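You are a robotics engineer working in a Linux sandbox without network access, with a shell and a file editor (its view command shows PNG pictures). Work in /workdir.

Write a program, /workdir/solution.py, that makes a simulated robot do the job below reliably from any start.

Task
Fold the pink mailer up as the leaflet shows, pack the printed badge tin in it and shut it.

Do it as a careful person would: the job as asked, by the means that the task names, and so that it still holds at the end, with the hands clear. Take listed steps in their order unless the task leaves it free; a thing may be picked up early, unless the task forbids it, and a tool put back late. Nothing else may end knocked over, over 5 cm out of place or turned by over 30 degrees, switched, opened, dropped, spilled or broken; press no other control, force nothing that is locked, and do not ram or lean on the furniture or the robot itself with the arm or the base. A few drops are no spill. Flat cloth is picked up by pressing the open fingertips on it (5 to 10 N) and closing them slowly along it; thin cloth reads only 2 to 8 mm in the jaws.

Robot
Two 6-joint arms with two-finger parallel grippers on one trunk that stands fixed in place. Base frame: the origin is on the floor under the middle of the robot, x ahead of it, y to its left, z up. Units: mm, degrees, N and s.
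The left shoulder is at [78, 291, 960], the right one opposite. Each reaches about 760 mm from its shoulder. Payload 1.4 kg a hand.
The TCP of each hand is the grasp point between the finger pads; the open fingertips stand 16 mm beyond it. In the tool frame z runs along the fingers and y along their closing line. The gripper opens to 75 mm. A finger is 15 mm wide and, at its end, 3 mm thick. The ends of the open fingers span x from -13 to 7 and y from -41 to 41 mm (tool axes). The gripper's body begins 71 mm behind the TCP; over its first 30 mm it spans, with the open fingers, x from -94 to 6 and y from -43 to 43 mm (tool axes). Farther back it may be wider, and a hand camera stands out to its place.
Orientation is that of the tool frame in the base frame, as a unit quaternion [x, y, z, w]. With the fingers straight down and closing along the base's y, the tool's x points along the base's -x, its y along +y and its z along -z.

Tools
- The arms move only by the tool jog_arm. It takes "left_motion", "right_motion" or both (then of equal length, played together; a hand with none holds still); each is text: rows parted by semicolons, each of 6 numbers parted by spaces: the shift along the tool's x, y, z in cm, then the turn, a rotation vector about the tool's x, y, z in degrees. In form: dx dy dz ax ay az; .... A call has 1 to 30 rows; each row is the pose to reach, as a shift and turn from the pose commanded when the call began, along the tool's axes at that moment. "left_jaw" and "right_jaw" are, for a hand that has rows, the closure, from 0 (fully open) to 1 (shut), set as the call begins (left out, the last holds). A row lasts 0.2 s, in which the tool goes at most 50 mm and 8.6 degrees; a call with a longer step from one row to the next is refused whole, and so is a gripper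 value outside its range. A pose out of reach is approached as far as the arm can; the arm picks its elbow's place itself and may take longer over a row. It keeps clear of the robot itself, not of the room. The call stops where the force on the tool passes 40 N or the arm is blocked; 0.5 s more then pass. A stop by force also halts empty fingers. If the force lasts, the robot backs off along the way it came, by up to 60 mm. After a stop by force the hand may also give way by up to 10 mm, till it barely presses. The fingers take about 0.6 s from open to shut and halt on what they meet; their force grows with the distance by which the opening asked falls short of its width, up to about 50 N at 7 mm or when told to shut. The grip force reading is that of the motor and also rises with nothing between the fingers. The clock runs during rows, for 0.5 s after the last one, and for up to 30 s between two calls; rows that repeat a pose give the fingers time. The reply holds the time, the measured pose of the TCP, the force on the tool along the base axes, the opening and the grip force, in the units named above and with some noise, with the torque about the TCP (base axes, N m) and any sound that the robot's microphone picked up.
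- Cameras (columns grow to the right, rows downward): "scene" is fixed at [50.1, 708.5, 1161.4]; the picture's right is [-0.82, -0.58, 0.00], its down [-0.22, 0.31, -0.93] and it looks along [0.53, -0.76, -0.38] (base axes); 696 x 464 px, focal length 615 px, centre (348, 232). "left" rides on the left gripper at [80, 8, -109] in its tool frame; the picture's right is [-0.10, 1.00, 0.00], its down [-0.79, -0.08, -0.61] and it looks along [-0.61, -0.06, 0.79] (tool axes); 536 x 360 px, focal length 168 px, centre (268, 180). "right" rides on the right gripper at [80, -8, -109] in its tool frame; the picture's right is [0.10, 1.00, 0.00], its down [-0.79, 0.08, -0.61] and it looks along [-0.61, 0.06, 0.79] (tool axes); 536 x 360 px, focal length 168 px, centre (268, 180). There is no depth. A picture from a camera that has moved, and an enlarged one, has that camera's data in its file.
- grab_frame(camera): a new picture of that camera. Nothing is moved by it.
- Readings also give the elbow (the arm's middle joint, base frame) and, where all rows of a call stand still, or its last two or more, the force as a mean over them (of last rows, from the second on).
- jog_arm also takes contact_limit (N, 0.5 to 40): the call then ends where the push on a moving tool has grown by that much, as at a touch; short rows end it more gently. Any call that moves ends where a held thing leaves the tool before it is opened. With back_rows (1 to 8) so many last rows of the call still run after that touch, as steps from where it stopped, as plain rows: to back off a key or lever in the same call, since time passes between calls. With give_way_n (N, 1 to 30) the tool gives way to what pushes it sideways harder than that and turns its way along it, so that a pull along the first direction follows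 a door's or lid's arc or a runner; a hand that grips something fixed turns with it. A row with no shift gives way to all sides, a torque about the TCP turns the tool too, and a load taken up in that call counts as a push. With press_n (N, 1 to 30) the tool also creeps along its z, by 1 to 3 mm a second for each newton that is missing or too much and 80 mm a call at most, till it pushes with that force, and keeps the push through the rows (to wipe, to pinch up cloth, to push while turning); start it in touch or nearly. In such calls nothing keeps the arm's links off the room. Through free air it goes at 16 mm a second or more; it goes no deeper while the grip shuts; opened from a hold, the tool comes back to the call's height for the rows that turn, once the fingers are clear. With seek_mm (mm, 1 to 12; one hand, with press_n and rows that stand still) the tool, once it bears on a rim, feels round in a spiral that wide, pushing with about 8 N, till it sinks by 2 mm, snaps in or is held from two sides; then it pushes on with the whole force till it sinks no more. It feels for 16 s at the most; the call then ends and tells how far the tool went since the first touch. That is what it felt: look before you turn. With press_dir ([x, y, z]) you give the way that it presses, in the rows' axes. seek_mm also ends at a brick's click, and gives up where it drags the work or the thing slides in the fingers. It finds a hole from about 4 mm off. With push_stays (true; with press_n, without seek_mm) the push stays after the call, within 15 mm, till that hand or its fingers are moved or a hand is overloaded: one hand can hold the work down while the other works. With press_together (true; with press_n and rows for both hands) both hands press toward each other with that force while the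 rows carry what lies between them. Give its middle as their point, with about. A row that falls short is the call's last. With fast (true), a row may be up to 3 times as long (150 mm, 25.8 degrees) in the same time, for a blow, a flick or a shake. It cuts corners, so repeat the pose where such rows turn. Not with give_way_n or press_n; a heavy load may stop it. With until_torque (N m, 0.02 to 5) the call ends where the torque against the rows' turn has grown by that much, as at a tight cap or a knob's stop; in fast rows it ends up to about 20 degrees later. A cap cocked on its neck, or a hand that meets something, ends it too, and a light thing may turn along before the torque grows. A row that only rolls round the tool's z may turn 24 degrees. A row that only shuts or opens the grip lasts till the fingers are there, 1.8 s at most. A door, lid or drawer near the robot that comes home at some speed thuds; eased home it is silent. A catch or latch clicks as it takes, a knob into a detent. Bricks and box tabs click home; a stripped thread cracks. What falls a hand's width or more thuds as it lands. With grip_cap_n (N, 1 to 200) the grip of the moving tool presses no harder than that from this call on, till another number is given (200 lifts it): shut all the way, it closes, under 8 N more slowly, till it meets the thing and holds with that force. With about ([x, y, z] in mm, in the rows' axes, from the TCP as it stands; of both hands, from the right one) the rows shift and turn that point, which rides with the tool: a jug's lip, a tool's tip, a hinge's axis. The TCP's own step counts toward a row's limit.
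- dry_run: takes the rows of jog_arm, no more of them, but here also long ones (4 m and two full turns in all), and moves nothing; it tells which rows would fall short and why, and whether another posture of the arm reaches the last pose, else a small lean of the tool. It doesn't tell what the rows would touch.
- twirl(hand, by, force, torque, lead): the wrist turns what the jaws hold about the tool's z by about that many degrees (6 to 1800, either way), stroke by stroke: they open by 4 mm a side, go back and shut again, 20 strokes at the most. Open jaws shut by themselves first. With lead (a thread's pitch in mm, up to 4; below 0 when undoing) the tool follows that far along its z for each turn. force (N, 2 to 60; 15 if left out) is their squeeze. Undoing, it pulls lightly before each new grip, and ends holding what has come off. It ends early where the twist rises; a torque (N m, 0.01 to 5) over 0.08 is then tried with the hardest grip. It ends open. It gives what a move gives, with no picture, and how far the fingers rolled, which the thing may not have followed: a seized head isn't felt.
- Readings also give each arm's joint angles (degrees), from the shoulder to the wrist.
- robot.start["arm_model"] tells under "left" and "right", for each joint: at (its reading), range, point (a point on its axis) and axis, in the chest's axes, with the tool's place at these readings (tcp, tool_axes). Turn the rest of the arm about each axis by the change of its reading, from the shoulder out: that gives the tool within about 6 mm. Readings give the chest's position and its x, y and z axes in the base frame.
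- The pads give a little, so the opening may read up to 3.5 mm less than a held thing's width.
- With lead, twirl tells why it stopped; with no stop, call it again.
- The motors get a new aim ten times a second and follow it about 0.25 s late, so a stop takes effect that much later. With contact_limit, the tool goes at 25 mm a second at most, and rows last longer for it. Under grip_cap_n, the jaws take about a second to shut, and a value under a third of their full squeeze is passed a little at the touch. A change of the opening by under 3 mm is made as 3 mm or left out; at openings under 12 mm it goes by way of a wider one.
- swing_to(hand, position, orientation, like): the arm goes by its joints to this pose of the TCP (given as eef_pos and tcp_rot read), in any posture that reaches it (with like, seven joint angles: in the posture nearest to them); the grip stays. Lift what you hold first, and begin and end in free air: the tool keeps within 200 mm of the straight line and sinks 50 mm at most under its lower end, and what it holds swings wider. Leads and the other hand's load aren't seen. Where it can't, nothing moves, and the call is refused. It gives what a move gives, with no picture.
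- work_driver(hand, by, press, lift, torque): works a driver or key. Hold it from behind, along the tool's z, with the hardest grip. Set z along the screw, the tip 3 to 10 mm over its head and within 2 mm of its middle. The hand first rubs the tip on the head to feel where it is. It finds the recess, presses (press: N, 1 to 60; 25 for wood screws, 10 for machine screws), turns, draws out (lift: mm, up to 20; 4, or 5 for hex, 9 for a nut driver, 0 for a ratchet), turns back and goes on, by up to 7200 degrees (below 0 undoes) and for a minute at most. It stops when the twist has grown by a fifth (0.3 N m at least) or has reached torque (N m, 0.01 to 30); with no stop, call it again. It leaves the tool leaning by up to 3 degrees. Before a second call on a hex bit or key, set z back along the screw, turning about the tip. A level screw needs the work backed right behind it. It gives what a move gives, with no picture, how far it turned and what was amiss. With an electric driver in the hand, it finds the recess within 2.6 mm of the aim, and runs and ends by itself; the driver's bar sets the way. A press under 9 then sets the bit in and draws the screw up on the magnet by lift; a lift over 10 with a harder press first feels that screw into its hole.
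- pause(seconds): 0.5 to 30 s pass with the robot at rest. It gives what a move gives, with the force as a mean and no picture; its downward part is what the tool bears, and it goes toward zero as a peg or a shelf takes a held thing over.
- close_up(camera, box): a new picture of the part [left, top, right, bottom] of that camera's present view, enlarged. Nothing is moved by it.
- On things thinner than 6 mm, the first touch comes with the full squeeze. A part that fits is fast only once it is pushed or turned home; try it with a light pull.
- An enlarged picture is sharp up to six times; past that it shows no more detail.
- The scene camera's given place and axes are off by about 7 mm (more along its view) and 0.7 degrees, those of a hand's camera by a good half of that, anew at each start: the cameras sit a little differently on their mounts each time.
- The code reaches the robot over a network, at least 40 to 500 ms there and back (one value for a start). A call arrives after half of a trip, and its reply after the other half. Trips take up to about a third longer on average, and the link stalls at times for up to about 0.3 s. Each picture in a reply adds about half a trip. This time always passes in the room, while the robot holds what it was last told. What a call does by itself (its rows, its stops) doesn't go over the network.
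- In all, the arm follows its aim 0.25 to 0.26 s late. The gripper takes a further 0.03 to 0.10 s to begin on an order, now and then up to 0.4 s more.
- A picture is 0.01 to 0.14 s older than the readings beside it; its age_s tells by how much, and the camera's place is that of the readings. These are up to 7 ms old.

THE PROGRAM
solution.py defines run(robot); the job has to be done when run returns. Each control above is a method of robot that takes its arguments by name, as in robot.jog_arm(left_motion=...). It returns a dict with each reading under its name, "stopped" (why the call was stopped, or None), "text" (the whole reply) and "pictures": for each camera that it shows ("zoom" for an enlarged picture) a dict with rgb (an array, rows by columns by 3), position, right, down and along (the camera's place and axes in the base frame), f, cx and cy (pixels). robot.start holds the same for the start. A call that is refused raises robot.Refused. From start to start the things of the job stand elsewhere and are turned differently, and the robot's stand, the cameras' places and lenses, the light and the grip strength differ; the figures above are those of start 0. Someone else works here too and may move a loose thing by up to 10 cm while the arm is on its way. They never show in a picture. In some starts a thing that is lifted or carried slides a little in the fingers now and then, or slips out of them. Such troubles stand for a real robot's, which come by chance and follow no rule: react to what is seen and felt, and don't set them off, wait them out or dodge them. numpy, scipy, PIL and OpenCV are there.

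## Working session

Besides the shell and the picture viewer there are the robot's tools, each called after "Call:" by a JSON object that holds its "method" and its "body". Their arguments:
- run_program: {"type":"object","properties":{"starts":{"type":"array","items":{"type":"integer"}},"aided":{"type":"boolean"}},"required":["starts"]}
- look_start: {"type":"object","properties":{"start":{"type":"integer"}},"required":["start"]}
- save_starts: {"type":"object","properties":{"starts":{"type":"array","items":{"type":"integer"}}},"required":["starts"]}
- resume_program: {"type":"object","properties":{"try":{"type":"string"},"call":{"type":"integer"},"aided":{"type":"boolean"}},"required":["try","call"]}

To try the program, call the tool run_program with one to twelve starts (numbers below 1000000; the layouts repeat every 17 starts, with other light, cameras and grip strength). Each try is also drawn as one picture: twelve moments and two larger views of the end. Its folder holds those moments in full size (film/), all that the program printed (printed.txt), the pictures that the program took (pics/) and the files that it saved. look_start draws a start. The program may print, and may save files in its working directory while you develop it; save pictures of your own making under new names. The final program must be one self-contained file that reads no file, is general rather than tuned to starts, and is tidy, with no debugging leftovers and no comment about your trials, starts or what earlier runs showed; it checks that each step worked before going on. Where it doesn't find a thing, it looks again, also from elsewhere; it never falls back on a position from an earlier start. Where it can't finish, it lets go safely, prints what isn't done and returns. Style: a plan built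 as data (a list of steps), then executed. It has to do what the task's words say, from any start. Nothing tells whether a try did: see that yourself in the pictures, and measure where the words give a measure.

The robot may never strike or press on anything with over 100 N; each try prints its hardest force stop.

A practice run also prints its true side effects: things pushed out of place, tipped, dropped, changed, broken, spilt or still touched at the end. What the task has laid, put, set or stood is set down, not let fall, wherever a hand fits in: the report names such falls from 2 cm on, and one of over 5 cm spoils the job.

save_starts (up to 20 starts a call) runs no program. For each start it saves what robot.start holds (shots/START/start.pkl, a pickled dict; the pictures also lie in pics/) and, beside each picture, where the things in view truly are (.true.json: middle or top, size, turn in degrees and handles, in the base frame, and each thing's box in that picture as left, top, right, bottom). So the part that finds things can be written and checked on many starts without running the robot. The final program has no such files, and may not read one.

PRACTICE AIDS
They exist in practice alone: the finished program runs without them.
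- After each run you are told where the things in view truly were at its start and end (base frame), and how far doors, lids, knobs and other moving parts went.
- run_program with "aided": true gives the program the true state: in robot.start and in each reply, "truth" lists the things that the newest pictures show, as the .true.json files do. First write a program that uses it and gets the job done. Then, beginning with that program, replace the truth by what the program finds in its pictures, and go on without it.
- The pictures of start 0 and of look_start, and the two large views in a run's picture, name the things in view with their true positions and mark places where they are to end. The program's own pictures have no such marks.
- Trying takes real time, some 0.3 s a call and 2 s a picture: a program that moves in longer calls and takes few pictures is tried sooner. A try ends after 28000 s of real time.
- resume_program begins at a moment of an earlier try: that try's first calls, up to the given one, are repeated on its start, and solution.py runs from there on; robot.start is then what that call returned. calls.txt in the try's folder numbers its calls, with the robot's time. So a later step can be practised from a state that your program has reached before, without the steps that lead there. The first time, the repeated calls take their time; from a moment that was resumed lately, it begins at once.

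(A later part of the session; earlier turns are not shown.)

```bash
cd /workdir && ls && wc -l fin/* exp/acts.py && cat fin/a_kin.py fin/b_box.py
```

```text
__pycache__
calib1.py
calib2.py
calib3.py
crop.py
exp
fake.py
fin
fitbody.py
fitbody2.py
last.sh
mk.sh
mont.py
pics
res.sh
runs
shots
sites.py
solution.py
src
start0
tmp
util.py
  163 fin/a_kin.py
  119 fin/b_box.py
  136 fin/c_arm.py
  182 fin/d_see.py
  166 fin/e_find.py
   43 fin/f_touch.py
  198 exp/acts.py
 1007 total
"""Folds the pink mailer up from its flat blank, packs the badge tin in it and shuts it."""
import itertools
import math
from collections import namedtuple

import cv2
import numpy as np
from scipy.optimize import least_squares, minimize
from scipy.spatial.transform import Rotation

# ---------------------------------------------------------------- poses (mm, degrees)

X, Y, Z = np.eye(3)
inv, norm, ramp = np.linalg.inv, np.linalg.norm, np.interp
TABLE = 740.0


def sin(degrees):
    return math.sin(math.radians(degrees))


def cos(degrees):
    return math.cos(math.radians(degrees))


def unit(v):
    return np.asarray(v, float) / np.maximum(norm(v, axis=-1, keepdims=True), 1e-9)


def turn(axis, degrees):
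    return cv2.Rodrigues(np.multiply(axis, math.radians(degrees)))[0]


def pose(rot=np.eye(3), at=(0, 0, 0)):
    out = np.eye(4)
    out[:3, :3], out[:3, 3] = rot, at
    return out


def apply(frame, points):
    return np.asarray(points, float) @ frame[:3, :3].T + frame[:3, 3]


def from_six(six):
    return pose(turn(six[3:], 1), six[:3])


def to_six(frame):
    return np.r_[frame[:3, 3], Rotation.from_matrix(frame[:3, :3]).as_rotvec(degrees=True)]


def on_table(place):
    """The frame of a thing that lies on the table at (x, y, yaw)."""
    return pose(turn(Z, place[2]), (place[0], place[1], TABLE))


def between(a, b, share):
    return a @ from_six(to_six(inv(a) @ b) * share)


def apart(a, b):
    """Distance and angle between two poses."""
    return norm(to_six(inv(a) @ b).reshape(2, 3), axis=1)


def shifted(frame, *by):
    return pose(at=by) @ frame


def backed(tool, mm):
    return tool @ pose(at=(0, 0, -mm))


def steps(a, b, step):
    return np.linspace(a, b, int(abs(b - a) / step) + 2)


# ---------------------------------------------------------------- the arms' geometry

HANDS = ("left", "right")
SIDE = {"left": 1.0, "right": -1.0}
OTHER = {"left": "right", "right": "left"}
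HAND_DOWN = np.diag([-1.0, 1.0, -1.0])
JOINT_RANGE = np.array([[-148, 173], [-88, 118], [2, 175], [-88, 88], [2, 178], [-118, 118]], float)
UPPER_ARM, FOREARM, FOREARM_RISE = 264.0, math.hypot(245, 60), math.atan2(60, 245)
WRIST_LINK, WRIST_IN_TOOL = 74.0, np.array([-44.0, 0.0, -166.3])
TIP, FULL_GAP = 16.0, 75.0


def tip_of(tool):
    return apply(tool, (0, 0, TIP))


def arm_points(hand, q):
    """Shoulder, elbow, the two wrist points and the tool pose at six joint angles."""
    s = SIDE[hand]
    rot = turn(Z, -s * q[0])
    shoulder = np.array([60, 300 * s, 960]) + 20 * rot[:, 0]
    rot = rot @ turn(Y, q[1])
    elbow = shoulder + UPPER_ARM * rot[:, 2]
    rot = rot @ turn(Y, q[2] - 90)
    wrist = elbow + rot @ [245, 0, 60]
    rot = rot @ turn(Y, q[3] - 90)
    hub = wrist - WRIST_LINK * rot[:, 2]
    rot = rot @ turn(X, s * (q[4] - 90)) @ turn(Z, s * q[5]) @ HAND_DOWN
    return shoulder, elbow, wrist, hub, pose(rot, hub - rot @ WRIST_IN_TOOL)


def joints(hand, tool):
    """Joint angles that give a tool pose, and their least distance from a limit."""
    s = SIDE[hand]
    hub = apply(tool, WRIST_IN_TOOL) - [60, 300 * s, 960]
    azimuth = math.degrees(math.atan2(hub[1], hub[0]))
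    m = turn(Z, -azimuth) @ tool[:3, :3] @ HAND_DOWN
    pitch, lean, roll = math.atan2(m[0, 2], m[2, 2]), -math.asin(np.clip(m[1, 2], -1, 1)), math.atan2(m[1, 0], m[1, 1])
    out = math.hypot(hub[0], hub[1]) - 20 + WRIST_LINK * math.sin(pitch)
    up = hub[2] + WRIST_LINK * math.cos(pitch)
    lacking = math.hypot(out, up) - (UPPER_ARM + FOREARM - 2)
    bend = math.acos(np.clip((out ** 2 + up ** 2 - UPPER_ARM ** 2 - FOREARM ** 2) / (2 * UPPER_ARM * FOREARM), -1, 1))
    lift = math.atan2(out, up) - math.atan2(FOREARM * math.sin(bend), UPPER_ARM + FOREARM * math.cos(bend))
    elbow = bend + FOREARM_RISE
    q = np.degrees([0, lift, elbow, pitch - lift - elbow + math.pi, s * lean + math.pi / 2, s * roll])
    q[0] = -s * azimuth
    q[3] = (q[3] + 180) % 360 - 180
    return q, min((q - JOINT_RANGE[:, 0]).min(), (JOINT_RANGE[:, 1] - q).min(), -lacking / 2)


def jacobian(hand, q, in_tool=(0, 0, TIP)):
    """How far a point of the tool moves for a radian of each joint; a row for each joint."""
    s = SIDE[hand]
    shoulder, elbow, wrist, hub, tool = arm_points(hand, q)
    across = turn(Z, -s * q[0])[:, 1]
    axes = np.array([-s * Z, across, across, across, s * np.cross(across, unit(wrist - hub)), -s * tool[:3, 2]])
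    return np.cross(axes, apply(tool, in_tool) - np.array([(60, 300 * s, 960), shoulder, elbow, wrist, hub, hub]))


def finger_points(length, step=2.0):
    """Points on the last part of a shut finger, in the tool's frame."""
    depth = np.arange(0, length + 0.1, step)
    back, thick = ramp(depth, (0, 49, 78), (-6, -48, -94)), ramp(depth, (0, 27, 70), (1.8, 6.7, 22))
    return np.vstack([np.c_[6 + (back - 6) * along, thick * out, TIP - depth]
                      for along, out in ((0, 0), (0, 1), (0.25, 1), (0.5, 1), (0.75, 0.8), (1, 0.6), (1, 0))])


def arm_balls(hand, tool, gap):
    """Balls (x, y, z, radius) that roughly fill a hand and its arm."""
    balls = []
    for depth in (2, 7, 13, 20, 28, 38, 50, 62, 74):
        back, radius = ramp(depth, (0, 49, 78), (-4, -44, -84)), ramp(depth, (0, 27, 70), (4, 6, 15))
        balls += [(x, s * (gap / 2 + radius - 3), TIP - depth, radius)
                  for x in steps(7 - radius, back, 14) for s in (-1, 1)]
    balls += [(x, y, -82, 15) for x in steps(-82, -6, 20) for y in steps(-36, 36, 16)]
    balls += [(-44, 0, z, 36) for z in (-115, -140, -166)]
    balls += [(x, 8 * SIDE[hand], -122, 9) for x in (0, 15, 30, 45, 60)] + [(88, 8 * SIDE[hand], -120, 22)]
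    balls = np.array(balls, float)
    balls[:, :3] = apply(tool, balls[:, :3])
    q = joints(hand, tool)[0]
    shoulder, elbow, wrist, hub, _ = arm_points(hand, q)
    motor = hub + 50 * np.cross(turn(Z, -SIDE[hand] * q[0])[:, 1], unit(wrist - hub))
    links = [np.linspace(a, b, n) for a, b, n in ((motor, hub, 3), (hub, wrist, 3), (wrist, elbow, 7))]
    return np.vstack([balls, np.insert(np.vstack(links), 3, 37, axis=1)])


# ---------------------------------------------------------------- the mailer's geometry
# Its frame: origin on the table under the middle of its floor, x to its right, y toward the lid.
# A crease's angle is 0 in the flat blank and 90 in the shut box.

BOARD = 2.8
OUT = {"left": -1.0, "right": 1.0}
Panel = namedtuple("Panel", "parent crease axis outline")


def both_halves(half):
    return half + [(-x, y) for x, y in reversed(half) if x]


def die_cut():
    """The panels of the flat blank, each after the one that it hangs on."""
    ear = [(91, 60.1), (139.2, 60.3), (143, 64.2), (143, 91.5), (117.4, 105.8), (91, 107.3)]
    wing = [(82.9, 112.6), (89.8, 114.2), (96.3, 117.5), (105.7, 125.7), (112.1, 133.6), (123.4, 152.5),
            (126.7, 160), (126.7, 197.9), (82.9, 213.4)]
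    inner = [(153.3, 53.6), (204.8, 50.6), (204.8, 41.2), (207.8, 38.7), (207.8, 20.9), (204.8, 18.5)]
    outer = [(93.2, 56.5), (99.4, 58), (147.1, 58)]
    cut = {
        "floor": (None, (0, 0), (0, 0), both_halves([(93.2, -56.5), (93.2, 56.5)])),
        "front": ("floor", (0, -56.5), (0, -1), both_halves(
            [(0, -98.3), (4.7, -99.3), (9.6, -104), (10.9, -109.3), (91, -109.3), (91, -56.5)])),
        "back": ("floor", (0, 56.5), (0, 1), both_halves([(91, 56.5), (91, 109.4)])),
        "lid": ("back", (0, 109.4), (0, 1), both_halves([(82.9, 109.4), (82.9, 219.9)])),
        "tuck": ("lid", (0, 219.1), (0, 1), both_halves(
            [(77.8, 219.9), (77.8, 246.4), (76.5, 253), (71.9, 260.1), (64.7, 265), (57.1, 266.8)])),
    }
    for side, s in OUT.items():
        for name, parent, crease, outline in (
                ("front ear", "front", 90.0, [(x, -y) for x, y in ear]),
                ("back ear", "back", 90.0, ear),
                ("wing", "lid", 81.9, wing),
                ("outer", "floor", 93.2, outer + [(x, -y) for x, y in reversed(outer)]),
                ("top", side + " outer", 146.3, [(147.1, 53.6), (153.3, 53.6), (153.3, -53.6), (147.1, -53.6)]),
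                ("inner", side + " top", 153.3, inner + [(x, -y) for x, y in reversed(inner)])):
            cut[f"{side} {name}"] = (parent, (s * crease, 0), (s, 0), [(s * x, y) for x, y in outline])
    panels = {}
    for name, (parent, crease, way, outline) in cut.items():
        outline = np.array(outline, float)
        outline = outline[::int(np.sign(cv2.contourArea(outline.astype(np.float32), True)))]
        panels[name] = Panel(parent, np.array([*crease, BOARD / 2]), np.array([way[1], -way[0], 0.0]), outline)
    return panels


PANELS = die_cut()
CREASES = list(PANELS)[1:]
SLOTS = [np.array([(-2.5, -11.8), (-2.5, 11.8), (2.5, 11.8), (2.5, -11.8)]) + (x, y)
         for x in (-87.2, 87.2) for y in (-29.8, 29.8)]


def panel_frames(angles):
    """For each panel, the move that takes it from the flat blank to its place at these crease angles."""
    frames = {"floor": np.eye(4)}
    for name in CREASES:
        parent, crease, axis, _ = PANELS[name]
        rot = turn(axis, angles.get(name, 0.0))
        frames[name] = frames[parent] @ pose(rot, crease - rot @ crease)
    return frames


def inside(outline, points):
    a, b = outline[:, None], np.roll(outline, -1, 0)[:, None]
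    x, y = points[:, 0], points[:, 1]
    crossing = (a[..., 1] > y) != (b[..., 1] > y)
    left = ((b - a)[..., 0] * (y - a[..., 1]) - (b - a)[..., 1] * (x - a[..., 0])) * np.sign((b - a)[..., 1]) > 0
    return (crossing & left).sum(0) % 2 == 1


def panel_chart():
    """The number of the panel at each half millimetre of the flat blank, or -1."""
    chart = np.full((1100, 1100), -1, np.int8)
    shapes = [(k, panel.outline) for k, panel in enumerate(PANELS.values())] + [(-1, slot) for slot in SLOTS]
    for k, outline in shapes:
        cv2.fillPoly(chart, [np.round((outline + 275) * 32).astype(np.int32)], k, shift=4)
    return chart


CHART = panel_chart()


def panel_at(points):
    cell = np.clip(points[..., :2] * 2 + 550.5, 0, 1099).astype(int)
    return CHART[cell[..., 1], cell[..., 0]]


def along_outline(outline, step):
    """Evenly spread points of an outline, each with the way that the outline runs there."""
    for a, b in zip(outline, np.roll(outline, -1, 0)):
        count = round(norm(b - a) / step)
        for k in range(count):
            yield (*(a + (b - a) * (k + 0.5) / count), 0, *unit(b - a), 0)


def panel_rims(step=6.0):
    """Points round all panels: their panel, place, direction, and whether the card is cut there or creased."""
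    outlines = [(k, panel.outline) for k, panel in enumerate(PANELS.values())] + [(0, slot) for slot in SLOTS]
    rows = np.array([(k, *point) for k, outline in outlines for point in along_outline(outline, step)])
    owner, point, way = rows[:, 0].astype(int), rows[:, 1:4], rows[:, 4:]
    return owner, point, way, panel_at(point + np.cross(way, Z)) < 0


RIM_PANEL, RIM, RIM_WAY, RIM_CUT = panel_rims()
RIM_OUTERMOST = RIM_CUT & (panel_at(RIM + 9 * np.cross(RIM_WAY, Z)) < 0) & (RIM_PANEL > 0)
FACE = np.array([(x, y, BOARD / 2) for x in range(-198, 199, 12) for y in range(-102, 262, 12)])
FACE = FACE[np.all([panel_at(FACE + aside) >= 0 for aside in (3 * X, -3 * X, 3 * Y, -3 * Y, 0)], 0)]
FACE_PANEL = panel_at(FACE)


def carried(frames, owners, points):
    """Where points of the flat blank are when their panels stand at these frames."""
    return np.einsum("nij,nj->ni", frames[owners, :3, :3], points) + frames[owners, :3, 3]


def standing(place, angles):
    return on_table(place) @ np.array(list(panel_frames(angles).values()))
```

```bash
cd /workdir && cat fin/c_arm.py fin/f_touch.py
```

```text
# ---------------------------------------------------------------- moving the arms

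STIFFNESS = np.array([80, 80, 80, 10, 10, 10.0])
PLAY, DROP = np.array([0.17, 0, 0, 0, 0.05, 0.04]), np.array([0, 0, 0, 0.11, 0.07, 0])
# An arm's errors: its joints' offsets, their sag under the hand's weight, the shoulder's shift, the camera's mount.
OFFSET, SAG, SHIFT, MOUNT = slice(0, 6), slice(6, 12), slice(12, 15), slice(15, 21)
ERRORS = np.r_[np.zeros(7), 0.11, 0.1, 0.33, 0.29, np.zeros(10)]
ERRORS_SPREAD = np.array([0.5, 0.7, 0.7, 2, 2, 2, 0.01, 0.05, 0.05, 0.15, 0.15, 0.01, 7, 5, 1.5, 3, 3, 6, 0.4, 0.4, 0.4])
Move = namedtuple("Move", "path gap push", defaults=(None, None, None))
Shot = namedtuple("Shot", "hand q way mount picture")


class Setback(Exception):
    """A step did not go as it should."""


def weight_levers(hand, q):
    return jacobian(hand, q, (-40, 0, -115)) @ -Z / 100


def bend(hand, q, way, errors):
    """By how much the joints truly differ from their readings, having last turned the given ways."""
    levers = weight_levers(hand, q)
    return errors[OFFSET] + errors[SAG] * levers + DROP * np.tanh(30 * levers) - PLAY * way


def true_tool(hand, q, way, errors):
    return shifted(arm_points(hand, q + bend(hand, q, way, errors))[-1], *errors[SHIFT])


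def true_camera(shot, errors):
    return true_tool(shot.hand, shot.q, shot.way, errors) @ shot.mount @ from_six(errors[MOUNT])


class Arm:
    """One arm: where it is truly meant to be and how it pushes, and the orders that bring that about."""

    def __init__(self, hand, reply):
        self.hand, self.errors, self.way, self.push = hand, ERRORS, np.zeros(6), np.zeros(3)
        self.take(reply)
        self.settle()

    def take(self, reply):
        rot = Rotation.from_quat(reply[self.hand + "_tcp_rot"]).as_matrix()
        self.reading = pose(rot, reply[self.hand + "_eef_pos"])
        self.q = joints(self.hand, self.reading)[0]
        self.gap = reply[self.hand + "_finger_gap"]

    def settle(self):
        self.ordered, self.aim, self.push = self.reading, self.tool, np.zeros(3)

    @property
    def tool(self):
        return true_tool(self.hand, self.q, self.way, self.errors)

    def solve(self, tool):
        return joints(self.hand, shifted(tool, *-self.errors[SHIFT]))

    def order(self, tool, push):
        """The pose to ask for so that the soft, rubbing joints bring the tool here and push so hard."""
        q = self.solve(tool)[0]
        self.way = np.clip(self.way + (q - self.solve(self.aim)[0]) / 0.08, -1, 1)
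        friction = np.r_[0.26, 0.22 * abs(weight_levers(self.hand, q)[1:3]), 0.45, 0.45, 0.42]
        load = np.degrees(jacobian(self.hand, q) @ push / 1000 / STIFFNESS)
        asked = q - bend(self.hand, q, self.way, self.errors) + friction * self.way + load
        self.ordered, self.aim, self.push = arm_points(self.hand, asked)[-1], tool, push
        return self.ordered


def padded(items, count):
    return list(items) + [items[-1]] * (count - len(items))


class Rig:
    """The robot, moved by true poses in the base frame."""

    def __init__(self, robot):
        self.robot, self.clicks = robot, 0
        self.arms = {hand: Arm(hand, robot.start) for hand in HANDS}

    def call(self, control, hands, **arguments):
        reply = control(**arguments)
        self.clicks += sum(line.count("click") for line in reply["text"].splitlines() if line.startswith("heard"))
        for arm in self.arms.values():
            arm.take(reply)
        trouble = reply["stopped"] or "".join(line for line in reply["text"].splitlines() if "out of reach" in line)
        if trouble:
            for hand in hands:
                self.arms[hand].settle()
            raise Setback(trouble)

    def play(self, moves, mm=20, **options):
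        """Takes one hand or both along paths, by at most so many millimetres a row, with a push for each pose."""
        count = max(3 if move.path is None else len(move.path) for move in moves.values())
        courses = {}
        for hand, (path, _, push) in moves.items():
            arm = self.arms[hand]
            pushes = np.reshape(arm.push if push is None else push, (-1, 3))
            courses[hand] = ([arm.aim] + padded(path or [arm.aim], count), [arm.push] + padded(pushes, count))
        rows = []
        for i in range(count):
            parts = int(max(max(*apart(*path[i:i + 2]) / (mm, 6.5), norm(push[i + 1] - push[i]) / 2.5)
                            for path, push in courses.values())) + 1
            rows += [{hand: (between(*path[i:i + 2], t), push[i] + (push[i + 1] - push[i]) * t)
                      for hand, (path, push) in courses.items()} for t in np.arange(1, parts + 1) / parts]
        orders = [{hand: self.arms[hand].ordered for hand in moves}]
        for row in rows:
            last, order = orders[-1], {hand: self.arms[hand].order(*row[hand]) for hand in moves}
            parts = int(max(max(apart(last[hand], order[hand]) / (48, 8.4)) for hand in moves)) + 1
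            orders += [{hand: between(last[hand], order[hand], (k + 1) / parts) for hand in moves} for k in range(parts)]
        options.update({hand + "_jaw": float(1 - move.gap / FULL_GAP)
                        for hand, move in moves.items() if move.gap is not None})
        for first in range(0, len(orders) - 1, 30):
            for hand in moves:
                sixes = [to_six(inv(orders[first][hand]) @ order[hand]) for order in orders[first + 1:first + 31]]
                options[hand + "_motion"] = ";".join(
                    " ".join(f"{v:.4f}" for v in (*six[:3] / 10, *six[3:])) for six in sixes)
            self.call(self.robot.jog_arm, moves, **options)

    def anchor(self, hand):
        """Orders a free hand to where it is, so that later rows count from a known pose."""
        arm = self.arms[hand]
        arm.settle()
        self.call(self.robot.swing_to, [hand], hand=hand, position=arm.ordered[:3, 3].tolist(),
                  orientation=Rotation.from_matrix(arm.ordered[:3, :3]).as_quat().tolist())

    def shoot(self, hand):
        arm, picture = self.arms[hand], self.robot.grab_frame(camera=hand)["pictures"][hand]
        axes = Rotation.from_matrix(np.column_stack([picture[key] for key in ("right", "down", "along")]))
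        return Shot(hand, arm.q, arm.way, inv(arm.reading) @ pose(axes.as_matrix(), picture["position"]), picture)

    def view(self, shot):
        balls = np.vstack([arm_balls(hand, arm.tool, arm.gap) for hand, arm in self.arms.items()])
        return View(shot.picture, true_camera(shot, self.arms[shot.hand].errors), balls)


# ---------------------------------------------------------------- tool poses in the mailer's frame

UPRIGHT = np.array([[0.0, -1, 0], [-1, 0, 0], [0, 0, -1]])


def attitude(hand, tilt=0.0, lean=0.0, spin=0.0):
    """Tool axes: the wrist tilted to the hand's side and leant to the front, the camera spun from the front outward."""
    return turn(X, lean) @ turn(Y, OUT[hand] * tilt) @ turn(Z, OUT[hand] * spin) @ UPRIGHT


def at_tip(rot, point, gap=0.0, toward=None, corner=0.0):
    """The tool pose that puts the middle of the fingertips, or the tip on the given side, at a point."""
    aside = 0.0 if toward is None else np.sign(rot[:, 1] @ toward) * gap / 2
    return pose(rot, np.asarray(point, float) - rot @ (corner, aside, TIP))


def stance(hand, out, y, z, tilt, lean, spin):
    return at_tip(attitude(hand, tilt, lean, spin), (OUT[hand] * out, y, z))


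def touch(panels, angles, spot, rot, length):
    """The tool pose at which the shut fingers' last part just touches the outside of panels that lie in one plane."""
    frame = panel_frames(angles)[panels[0]]
    tool, finger = at_tip(rot, apply(frame, (*spot, 0))), finger_points(length)
    points = apply(inv(frame) @ tool, np.vstack([finger, finger * (1, -1, 1)]))
    over = np.any([inside(PANELS[name].outline, points) for name in panels], 0)
    return shifted(tool, *-points[over, 2].max(initial=0.0) * frame[:3, 2])


def astride(panel, angles, spot, rot):
    """The tool pose, as near to an attitude as can be, with the fingertips on either side of a spot of a panel."""
    frame = panel_frames(angles)[panel]
    across = frame[:3, 2] * np.sign(frame[:3, 2] @ rot[:, 1])
    along = unit(rot[:, 2] - across * (across @ rot[:, 2]))
    return at_tip(np.column_stack([np.cross(across, along), across, along]), apply(frame, (*spot, BOARD / 2)))


def riding(panel, angles, tool):
    """Gives, for any crease angles, the pose of a tool that is fixed to a panel as it is at these."""
    grip = inv(panel_frames(angles)[panel]) @ tool
    return lambda later: panel_frames(later)[panel] @ grip
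```

```bash
cd /workdir && cat exp/acts.py
```

```text
def up(d,h,z,**kw):
    T=d.here(h); d.m(h,pose(at=(0,0,z-apply(T,(0,0,TIP))[2]))@T,**kw)
def hold(d,h,x,y,gap=75,tilt=25,force=20,z=40,top=3,lean=0):
    R=attitude(h,tilt,lean,90); x*=OUT[h]
    d.m(h,at_tip(R,(x,y,z)),gap=gap,mm=30)
    d.m(h,at_tip(R,(x,y,top+3)),mm=10); d.m(h,f=[0,0,-force])
def unhold(d,h,z=40):
    d.m(h,f=[0,0,0]); up(d,h,z,mm=10)
def peel(d,h,x0,xc,y,top=60,f=8):
    s=OUT[h]; R=attitude(h,10); L=lambda x,z:at_tip(R,(s*x,y,z),40,s*X); r=x0-xc-1
    d.m(h,L(x0+7,40),gap=40,mm=30); d.m(h,L(x0+7,6),mm=12)
    d.m(h,[L(x0+7,.8),L(x0,.5),L(x0-1,0)],mm=2,f=[Z*0,Z*0,(-s*f,0,-2)])
    A=steps(0,top,5)
    d.m(h,[L(xc+r*cs(a),.8+r*sn(a)) for a in A],f=[(-s*f*cs(a),0,-f*sn(a)) for a in A],mm=5)
    d.m(h,f=Z*0); d.m(h,L(x0+15,r*sn(top)+10),mm=8)
def crank(d,h,wall,top=48,e=65,lean=-10):
    s=OUT[h]; w=1 if wall=='back' else -1; ear=f'{h} {wall} ear'; spot=(s*120,w*80)
    G=astride(ear,{ear:e},spot,turn(Y,s*(90-e))@attitude(h,0,lean))
    P=lambda a:panel_frames({wall:a})[wall]@G
    d.m(h,shifted(backed(P(0),45),s*8,0,0),gap=75); d.m(h,[shifted(P(0),s*8,0,2)],mm=12)
    d.m(h,[shifted(P(0),s*4,0,1),P(0)],gap=30,states=[{**d.ang,ear:e}]*2); d.m(h,gap=0); d.tip(d.B,h,'pinched')
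    A=steps(0,top,4); d.m(h,[P(a) for a in A],mm=5,states=[{**d.ang,wall:a,ear:e} for a in A]); d.tip(d.B,h,'top'); d.look(wall+'top',[h],keep=False)
    A=steps(top,top*.5,6); d.m(h,[P(a) for a in A],mm=8,states=[{**d.ang,wall:a,ear:e} for a in A]); d.ang[wall]=top*.5
    d.m(h,gap=60); d.m(h,shifted(backed(d.here(h),50),s*10,0,0),mm=12)
def sweep(d,h,panel,a,b,spot,R,step=6,mm=8,f=None,**kw):
    A=steps(a,b,step); S=[{**d.ang,panel:v} for v in A]
    d.m(h,[touch(panel,st,spot(v) if callable(spot) else spot,R(v) if callable(R) else R,**kw) for st,v in zip(S,A)],mm=mm,states=S,f=None if f is None else [panel_frames(st)[panel][:3,2]*f(v) for st,v in zip(S,A)])
def touch2(panels,angles,spot,rot,face=-1,length=70):
    fr=panel_frames(angles); frame=fr[panels[0]]
    tool=at_tip(rot,apply(frame,(*spot,BOARD/2*(1+face)))); f=finger_points(length); f=np.vstack([f,f*(1,-1,1)])
    p=apply(inv(frame)@tool,f); p=p[np.any([inside(PANELS[k][3],p) for k in panels],0)]
    return pose(at=face*(face*(BOARD/2*(1+face)-p[:,2])).max(initial=0.0)*frame[:3,2])@tool
def moment(a,rest,k=3.6): return k*min(max(a-rest+20,0)*min(1,max(0,a-rest+2)/6),25+.42*a)+np.interp(a,(130,140),(0,150))
def back_stroke(d,h,stops,spot,R,name):
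    s=OUT[h]; r0=d.ang['back']; a0=r0-3; top=stops[-1]; rest=.6*top-8
    P=lambda a:touch2(['lid',h+' wing','back','tuck'],{'back':a},spot(a),R(a),length=110)
    T=P(a0); out=140-abs(spot(a0)[0]); d.m(h,shifted(T,s*(out+10),0,30),gap=0); d.m(h,[shifted(T,s*out,0,10),T],mm=12)
    for a,b in zip([a0]+stops,stops):
        A=steps(a,b,4); d.m(h,[P(v) for v in A],mm=8,states=[{**d.ang,'back':v} for v in A],f=[(np.array([0,-sn(v),cs(v)])-np.interp(v,(92,102,140,160),(0,.75,.6,.1))*np.array([0,cs(v),sn(v)]))*moment(v,r0)/(spot(v)[1]-56) for v in A]); d.tip(d.B,h); d.look(f'{name}{b}',['zoom'],keep=False)
    A=steps(top,rest-8,8); d.m(h,[P(v) for v in A],mm=12,f=Z*0,states=[{**d.ang,'back':max(v,rest)} for v in A]); d.ang['back']=rest
    d.m(h,shifted(d.here(h),s*(150-abs(spot(rest)[0])),0,10)); d.look(name+'rest',['left','right'])
def back1(d,h):
    s=OUT[h]; back_stroke(d,h,[60,100],lambda a:(s*np.interp(a,(30,80),(80,50)),np.interp(a,(30,80),(163,170))),lambda a:turn(Z,-s*np.interp(a,(35,75),(10,0)))@attitude(h,66),'a')
def back2(d,h):
    s=OUT[h]; back_stroke(d,h,[100,120,135,150,166],lambda a:(s*np.interp(a,(55,100),(55,25)),np.interp(a,(50,85,98,130,150),(180,168,162,113,104))),lambda a:turn(Z,-s*np.interp(a,(35,75),(10,0)))@attitude(h,np.interp(a,(100,140),(70,30))),'b')
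def slide(d,h,target,x=10,force=10):
    hold(d,h,x,-5,gap=72,tilt=20,force=force); G=d.here(h); B0=d.B
    way=B0[:3,:3].T@(target[:3,3]-B0[:3,3]); way=unit(way)*force*.35
    d.m(h,[inv(B0)@between(B0,target,t)@G for t in np.linspace(0,1,8)],f=way-Z*force,mm=10)
    d.m(h,f=-Z*force); unhold(d,h); d.look('slid')
def tipof(T): return apply(T,(0,0,TIP))
def follow(d,h,P,way,a0,a1,F=1.,fmax=12,step=15,state=None,extra=2,mm=5):
    A=steps(a0-10,a1+15,1); tips=np.array([tipof(P(a)) for a in A]); a=a0; log=[]
    for k in range(int((a1-a0)/step*1.6)+extra+1):
        b=min(a+step,a1); S=steps(min(a+3,b),b,4)
        d.m(h,[P(v) for v in S],f=[F*way(v) for v in S],mm=mm,states=state and [state(v) for v in S])
        if not hasattr(d,'true'): a=b
        else:
            t=tipof(inv(d.B)@d.true(h)); a=A[np.linalg.norm(tips-t,axis=1).argmin()]; n=unit(tipof(P(b+1))-tipof(P(b-1)))
            J=jacobian(h,d.q(h),tipof(d.read(h)))[:3].T@(d.B[:3,:3]@n); K=1000/(J*J/STIFF).sum()
            log.append(f'{b:.0f}>{a:.0f}:{F:.1f}'); F=np.clip(F+K*(tipof(P(b))-t)@n,0,fmax)
        if a>=a1-2: break
    d.log('follow',*log); return a
def front_push(d,h,top,x=25,wait=0):
    s=OUT[h]; r0=d.ang['front']; R=lambda a:attitude(h,38,np.interp(a,(30,90),(10,0)),90)
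    def P(a):
        fr=panel_frames({'front':a})['front']; e=apply(fr,(s*x,-109.3,0)); p=e+(0,-2.5,-np.interp(e[2],(8,25),(4,11))); q=apply(fr,(s*x,-56.5-43,0))+(0,-2,3.5)
        t=np.interp(a,(85,105),(0,1)); return at_tip(R(a),p*(1-t)+q*t)
    way=lambda v:np.array([0,sn(v),cs(v)])-np.interp(v,(20,70,130,160),(1.,.15,.15,0))*np.array([0,-cs(v),sn(v)])
    T=P(r0); d.m(h,shifted(T,0,-8,50),gap=0); d.m(h,[shifted(T,0,-8,0),T],mm=8)
    a=follow(d,h,P,way,r0,top,2,15,state=lambda v:{**d.ang,'front':v}); d.tip(d.B,h); d.look(f'f{top}',[h],keep=False)
    rest=.6*a-6; A=steps(a,rest-6,8); d.m(h,[P(v) for v in A],mm=12,f=Z*0,states=[{**d.ang,'front':max(v,rest)} for v in A]); d.ang['front']=rest
    d.m(h,shifted(d.here(h),0,-5,45)); d.look('frest')
def flatten(d,h):
    s=OUT[h]; ear=h+' front ear'; w0,e0=d.ang['front'],d.ang[ear]
    G=inv(panel_frames({'front':90})[ear])@astride(ear,{'front':90},(s*118,-86),attitude(h,10,0,90))
    st=lambda w,e:{**d.ang,'front':w,ear:e}; P=lambda w,e:panel_frames(st(w,e))[ear]@G
    w1=max(w0,62); T=at_tip(P(w1,e0)[:3,:3],tipof(P(w0,e0)))
    d.m(h,backed(T,50),gap=45); d.m(h,T,mm=12); d.m(h,P(w1,e0),gap=12,mm=3); d.m(h,gap=0); d.tip(d.B,h)
    S=[(w1+(90-w1)*min(1,2*t),e0+(-28-e0)*t) for t in np.linspace(0,1,12)]
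    d.m(h,[P(*v) for v in S],states=[st(*v) for v in S]); d.look('flat',[h],keep=False)
    S=[(90-25*t,-28+28*min(1,2*t)) for t in np.linspace(0,1,8)]
    d.m(h,[P(*v) for v in S],states=[st(*v) for v in S]); d.ang[ear]=0; d.m(h,gap=45); d.m(h,backed(d.here(h),45),mm=12); d.look('flatrest')
def ear_in(d,h,wall,top=168):
    s=OUT[h]; ear=f'{h} {wall} ear'; w0,e0=d.ang[wall],d.ang[ear]; R=lambda e:attitude(h,np.interp(e,(0,60),(42,35)),np.interp(e,(-10,40),(32,20)) if wall=='back' else 0,90)
    st=lambda e:{**d.ang,ear:e,wall:w0-np.interp(e,(100,top),(0,5))}
    P=lambda e:touch(ear,st(e),(s*128,79 if wall=='back' else -79),R(e),length=40)
    T=P(e0-9); d.m(h,shifted(backed(T,50),s*20,0,0),gap=0); d.m(h,T,mm=12)
    A=steps(e0-9,top,7); d.m(h,[P(e) for e in A],f=[panel_frames(st(e))[ear][:3,2]*np.interp(e,(0,top),(.5,1.5)) for e in A],mm=8,states=[st(e) for e in A]); d.tip(d.B,h); d.look(f'{h[0]}{wall}top',[h],keep=False)
    A=steps(top,80,12); d.m(h,[P(e) for e in A],f=Z*0,mm=10,states=[st(max(e,92)) for e in A]); d.ang[ear]=92
    d.m(h,shifted(backed(d.here(h),45),s*20,0,0)); d.look(f'{h[0]}{wall}rest',[h])
def square(d,h,top=91):
    s=OUT[h]; R=attitude(h,35,0,90); w=d.ang['front']
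    P=lambda a:touch('front',{'front':a},(s*55,-98),R,length=30)
    d.m(h,[at_tip(R,(s*120,-60,100)),shifted(P(w-12),0,0,50)],gap=0); d.m(h,P(w-12),mm=12)
    A=steps(w-12,top,5); d.m(h,[P(a) for a in A],f=Y*1.5,mm=5,states=[{**d.ang,'front':max(a,w)} for a in A]); d.ang['front']=87
    d.m(h,[P(75),shifted(P(75),s*30,0,50)],f=Z*0)
    R=attitude(h,66); w=d.ang['back']; P=lambda a:touch2(['lid',h+' wing'],{'back':a},(s*75,160),R)
    d.m(h,[at_tip(attitude(h,45,0,45),(s*170,0,110)),shifted(P(w-8),s*75,0,10)]); d.m(h,P(w-8))
    A=steps(w-8,top-1,4); d.m(h,[P(a) for a in A],f=-Y*.7,mm=8,states=[{**d.ang,'back':max(a,w)} for a in A]); d.ang['back']=87
    d.m(h,[P(78),shifted(P(78),s*90,0,10)],f=Z*0); d.look('squared')
def side(d,h):
    s=OUT[h]; o,t,i=(f'{h} {k}' for k in ('outer','top','inner')); g=62
    def st(u): return {**d.ang,o:min(u,90),t:np.clip(u-90,0,90),i:np.clip(u-180,0,90)}
    def P(u):
        R=attitude(h,np.interp(u,(40,110),(20,0)),np.interp(u,(30,70),(15,28))); fr=panel_frames(st(u))[i]
        e=apply(fr,(s*204.8,0,0))+(s*3,0,-16); q=apply(fr,(s*193,0,0))+(s*np.interp(u,(150,200),(2,0)),0,3); k=np.interp(u,(70,95),(0,1))
        return at_tip(R,e*(1-k)+q*k,g,-s*X)
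    way=lambda u:panel_frames(st(u))[i][:3,:3]@(Z-s*X*np.interp(u,(20,70),(.8,.1)))
    u0=d.ang[o]+(d.ang[t]+d.ang[i])/2; T=P(u0); d.m(h,shifted(T,s*12,0,40),gap=g); d.m(h,[shifted(T,s*12,0,0),T],mm=10)
    for a,b in zip((u0,90,135,180,215),(90,135,180,215,245)):
        A=steps(a,b,5); d.m(h,[P(u) for u in A],f=[way(u)*np.interp(u,(u0,88,100),(1,1.5,3)) for u in A],mm=7,states=[st(u) for u in A]); d.tip(d.B,h)
    d.ang.update(st(250)); R=attitude(h,0,28)
    d.m(h,[at_tip(R,(s*x,0,18)) for x in (98,95,92,90)],gap=30,f=Z*0); d.m(OTHER[h],f=-Z*6); T=d.here(h)
    d.m(h,gap=0); d.tip(d.B,h); d.m(h,gap=0,grip_cap_n=6); d.m(h,shifted(T,0,0,-4),f=-Z*9); d.m(h,f=Z*0)
    d.m(h,gap=45,grip_cap_n=200); d.m(h,backed(T,70)); d.look('side')
def rock(d,h,top=55):
    s=OUT[h]; o=h+' outer'; G=astride('front',d.ang,(s*35,-84),attitude(h,-5,0,90)); c=np.array([s*93.2,0,0])
    P=lambda a:pose(turn(Y,s*a),c)@pose(at=-c)@G
    d.m(h,backed(G,55),gap=40); d.m(h,G,mm=12); d.m(h,gap=0); d.tip(d.B,h,'pinched')
    d.m(h,[P(a) for a in steps(0,top,5)],mm=8,f=-Z*2); d.tip(d.B,h,'top'); d.look('rock',[h,'zoom'],keep=False)
    d.m(h,[P(a) for a in steps(top,0,6)],mm=10,f=Z*0); d.m(h,gap=40); d.m(h,backed(G,55)); d.look('rocked')
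def park(d,h):
    s=OUT[h]; up(d,h,90); d.m(h,at_tip(attitude(h,25,0,90),(s*190,-40,130)))
def seat(d,h,F=10):
    s=OUT[h]; R=attitude(h,20,0,90)
    d.m(h,at_tip(R,(s*89,-5,80)),gap=40); d.m(h,at_tip(R,(s*89,-5,59),corner=0),mm=6); d.m(h,f=-Z*F/2); d.look('seat1',keep=False); d.m(h,f=-Z*F);d.tip(d.B,h); d.look('seat2',keep=False); unhold(d,h,85); d.look('seated')

def clamp(d,h,x=40,tilt=44,force=12):
    G=astride('front',d.ang,(OUT[h]*x,-89),attitude(h,tilt,0,90))
    d.m(h,shifted(G,0,0,50),gap=28); d.m(h,G,mm=10); d.m(h,gap=0); d.m(h,f=-Z*force)
def unclamp(d,h):
    d.m(h,f=Z*0); d.m(h,gap=28); d.m(h,shifted(d.here(h),0,0,50),mm=12)
def carry(d,h,B,force=12):
    G=d.here(h); d.m(h,f=Z*0); d.m(h,[inv(d.B)@between(d.B,B,t)@shifted(G,0,0,z) for t,z in ((0,4),(.25,4),(.5,4),(.75,4),(1,4),(1,0))],mm=15); d.B=B; d.m(h,f=-Z*force)
def tuck1(d,h,top=56,tilt=35):
    s=OUT[h]; l0=d.ang.get('lid',0); st=lambda t:{**d.ang,'tuck':t,'lid':l0-t/6}
    G=inv(panel_frames(st(0))['tuck'])@astride('tuck',st(0),(s*10,243),attitude(h,tilt,0,90)); P=lambda t:panel_frames(st(t))['tuck']@G
    d.m(h,backed(P(0),50),gap=50); d.m(h,P(0),mm=12); d.m(h,gap=0); d.tip(d.B,h)
    A=steps(0,top,5); d.m(h,[P(t) for t in A],mm=6,states=[st(t) for t in A],f=Y*2.5); d.tip(d.B,h); d.look('t1top',[OTHER[h],'zoom'],keep=False)
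    A=steps(top,top*.45,8); d.m(h,[P(t) for t in A],f=Z*0,states=[st(t) for t in A]); d.ang['tuck']=top*.45; d.m(h,gap=50); d.m(h,backed(d.here(h),50)); d.look('t1',['left','right','zoom'])
def tuck2(d,h,top=145):
    s=OUT[h]; t0=d.ang['tuck']; st=lambda t:{**d.ang,'tuck':t}; E=lambda t:apply(panel_frames(st(t))['tuck'],(s*25,266.8,0))
    def P(t):
        R=attitude(h,np.interp(t,(70,140),(50,30)),np.interp(t,(90,150),(0,22))); return pose(R,E(t)-R@(-24,0,TIP-20))
    H=np.array([s*25,57,54]); C=apply(panel_frames(d.ang)['lid'],(s*25,219.1,1.4))
    def F(t):
        u=unit(H-E(t)); return u*min(10,3.1*min(t-t0+20,25+.42*t)/abs(np.cross(C-E(t),u)[0]))
    d.m(h,shifted(P(t0),0,0,35),gap=0); d.m(h,P(t0),mm=8)
    for a,b in zip((t0,60,100),(60,100,top)):
        A=steps(a,b,5); d.m(h,[P(t) for t in A],mm=5,f=[F(t) for t in A],states=[st(t) for t in A]); d.tip(d.B,h); d.look(f't2_{b}',[OTHER[h],'zoom'],keep=False)
    A=steps(top,70,8); d.m(h,[P(t) for t in A],f=Z*0,states=[st(max(t,80)) for t in A]); d.ang['tuck']=80; d.m(h,shifted(d.here(h),s*40,0,25)); d.look('t2',['left','right','zoom'])
def pack(d,h,at,yaw):
    Bi=inv(d.B); cands=[at_tip(turn(Z,yaw+k*180)@attitude(h,35,0,90),(*at,740+9)) for k in (0,1)]
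    G=Bi@max(cands,key=lambda T:joints(h,T)[1])
    d.m(h,backed(G,70),gap=75); d.m(h,G,mm=10); d.m(h,gap=51); d.tip(d.B,h); d.log(d.last.get(h+'_finger_force')); d.m(h,shifted(G,0,0,80),mm=12)
    T=at_tip(attitude(h,35,0,90),(0,-5,9+BOARD))
    d.m(h,[shifted(T,OUT[h]*220,0,80),shifted(T,0,0,70)]); d.look('over',keep=False); d.m(h,T,mm=10); d.m(h,gap=66); d.m(h,shifted(T,0,0,70),mm=12); d.look('packed')
def wing1(d,h,top=122,tilt=27):
    s=OUT[h]; k=h+' wing'; st=lambda a:{**d.ang,k:a}; a0=d.ang.get(k,0)
    G=inv(panel_frames(st(0))[k])@astride(k,st(0),(s*111,183),attitude(h,tilt,0,90)); P=lambda a:panel_frames(st(a))[k]@G
    d.m(h,backed(P(a0),50),gap=40); d.m(h,P(a0),mm=12); d.m(h,gap=0); d.tip(d.B,h)
    A=steps(a0,top,6); d.m(h,[P(t) for t in A],states=[st(t) for t in A]); d.tip(d.B,h); d.look(f'w{h[0]}top',[h],keep=False)
    A=steps(top,64,7); d.m(h,[P(t) for t in A],states=[st(t) for t in A]); d.ang[k]=66; d.m(h,gap=30); d.m(h,backed(d.here(h),60),mm=12); d.look('w'+h[0])
def wing2(d,h,tilt=55,crush=14):
    s=OUT[h]; k=h+' wing'; a0=d.ang[k]; g=50; R=attitude(h,tilt,0,90); ang=dict(d.ang); st=lambda a:{**ang,k:a}
    P=lambda a:touch(k,st(a),(s*np.interp(a,(90,145),(113,116)),170),R,opening=g,toward=-Y,length=4)
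    T=P(a0-10); d.m(h,shifted(T,s*45,0,30),gap=g); d.m(h,T,mm=12)
    for a,b in zip((a0-10,105),(105,146)):
        A=steps(a,b,6); d.m(h,[P(v) for v in A],mm=6,f=[panel_frames(st(v))[k][:3,2]*np.interp(v,(a0-5,a0+5,120,150),(0,1.5,4.3,4.8)) for v in A],states=[st(max(v,a0)) for v in A]); d.tip(d.B,h); d.look(f'w{h[0]}{b}',[h,'zoom'],keep=False)
    G=at_tip(R,apply(panel_frames(ang)['lid'],(s*32,170,crush/2)))
    d.m(h,[shifted(G,s*x,-3,0) for x in (14,7,0)],gap=26,f=-s*X*2,states=[st(155)]*3); d.ang=st(165); d.m(h,G,gap=crush,f=Z*0); d.tip(d.B,h); d.look(f'w{h[0]}crush',[h,'zoom'],keep=False)
    d.m(h,[shifted(G,s*10,-12,0),shifted(G,s*20,-24,0)],gap=75); d.ang=st(92); d.m(h,shifted(d.here(h),s*70,0,30),mm=12); d.look(f'w{h[0]}2')
def ridge(d,h,top=72):
    s=OUT[h]; a0=d.ang.get('lid',0); st=lambda a:{**d.ang,'lid':a}
    P=lambda a:at_tip(attitude(h,35,np.interp(a,(0,70),(-10,8))),apply(panel_frames(st(a))['lid'],(0,219.1,1.4))+(0,-1.5,3))
    F=lambda a:-Z*min(5,1.2/max(sn(a),.01))-Y*np.interp(a,(0,14),(1,0))
    T=P(a0); d.m(h,[shifted(T,s*120,0,25),shifted(T,0,0,22)],gap=0); d.m(h,T,mm=6); d.m(h,f=F(0)); d.look('r0',[h],keep=False)
    for a,b in zip((a0,20,45),(20,45,top)):
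        A=steps(a,b,3); d.m(h,[P(v) for v in A],f=[F(v) for v in A],states=[st(v) for v in A]); d.tip(d.B,h); d.look(f'r{b}',[h,'zoom'],keep=False)
    A=steps(top,35,6); d.m(h,[P(v) for v in A],f=Z*0,states=[st(v) for v in A]); d.ang['lid']=37; d.m(h,shifted(d.here(h),0,0,25)); d.look('ridge')
def shut(d,h,t1=114,dt=24,top=73):
    s=OUT[h]; a0,t0=d.ang['lid'],d.ang['tuck']; st=lambda a,t:{**d.ang,'lid':a,'tuck':t}; r=56
    rear=lambda a:apply(panel_frames(st(a,0))['lid'],(s*28,109.4+r,0))
    v=apply(panel_frames(st(58,t1))['tuck'],(s*28,219.1+dt,0))-rear(58); g=np.linalg.norm(v); l0=math.degrees(math.atan2(v[2],-v[1])); d.log('gap',g,'lean',l0)
    P=lambda a,g:at_tip(attitude(h,33,l0+a-58,90),rear(a),g,Y,corner=5)
    F=lambda a:panel_frames(st(a,0))['lid'][:3,2]*2*(a-a0+20)/r
    T=P(a0,75); d.m(h,shifted(T,0,0,75),gap=75); d.m(h,T,mm=10)
    A=steps(a0,58,3); d.m(h,[P(a,75) for a in A],f=[F(a) for a in A],states=[st(a,t0) for a in A]); d.tip(d.B,h); d.look('c58',keep=False)
    for gg in (66,57,g): d.m(h,[P(58,gg)],gap=gg,states=[st(58,t1)])
    d.tip(d.B,h); d.look('tucked',keep=False)
    A=steps(58,top,3); d.m(h,[P(a,g) for a in A],f=[F(a) for a in A],states=[st(a,t1) for a in A]); d.tip(d.B,h); d.look('c73',keep=False)
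    o=OTHER[h]; R=attitude(o,40,0,90); Q=lambda a:at_tip(R,apply(panel_frames(st(a,0))['lid'],(-s*38,109.4+88,0)),corner=5)
    d.ang=st(top,t1); d.m(o,[shifted(Q(top),-s*110,0,50),shifted(Q(top),0,0,30)],gap=0); d.m(o,Q(top+5),mm=6,f=-Z*1.5); d.look('both',keep=False)
    d.m(h,[shifted(d.here(h),0,-3,3),shifted(d.here(h),0,-8,10),shifted(d.here(h),0,-8,45),shifted(d.here(h),s*110,-8,60)],gap=70,f=Z*0,mm=12); d.look('off',keep=False)
    A=steps(top+5,91,3); d.m(o,[Q(a) for a in A],f=-Z*3,states=[st(a,90) for a in A]); d.ang=st(90,90); d.tip(d.B,o); d.look('c90',keep=False)
    for f in (10,20): d.m(o,f=-Z*f); d.tip(d.B,o); d.look(f'f{f}',keep=False)
    unhold(d,o,130); d.look('in',['left','right','zoom'])
```

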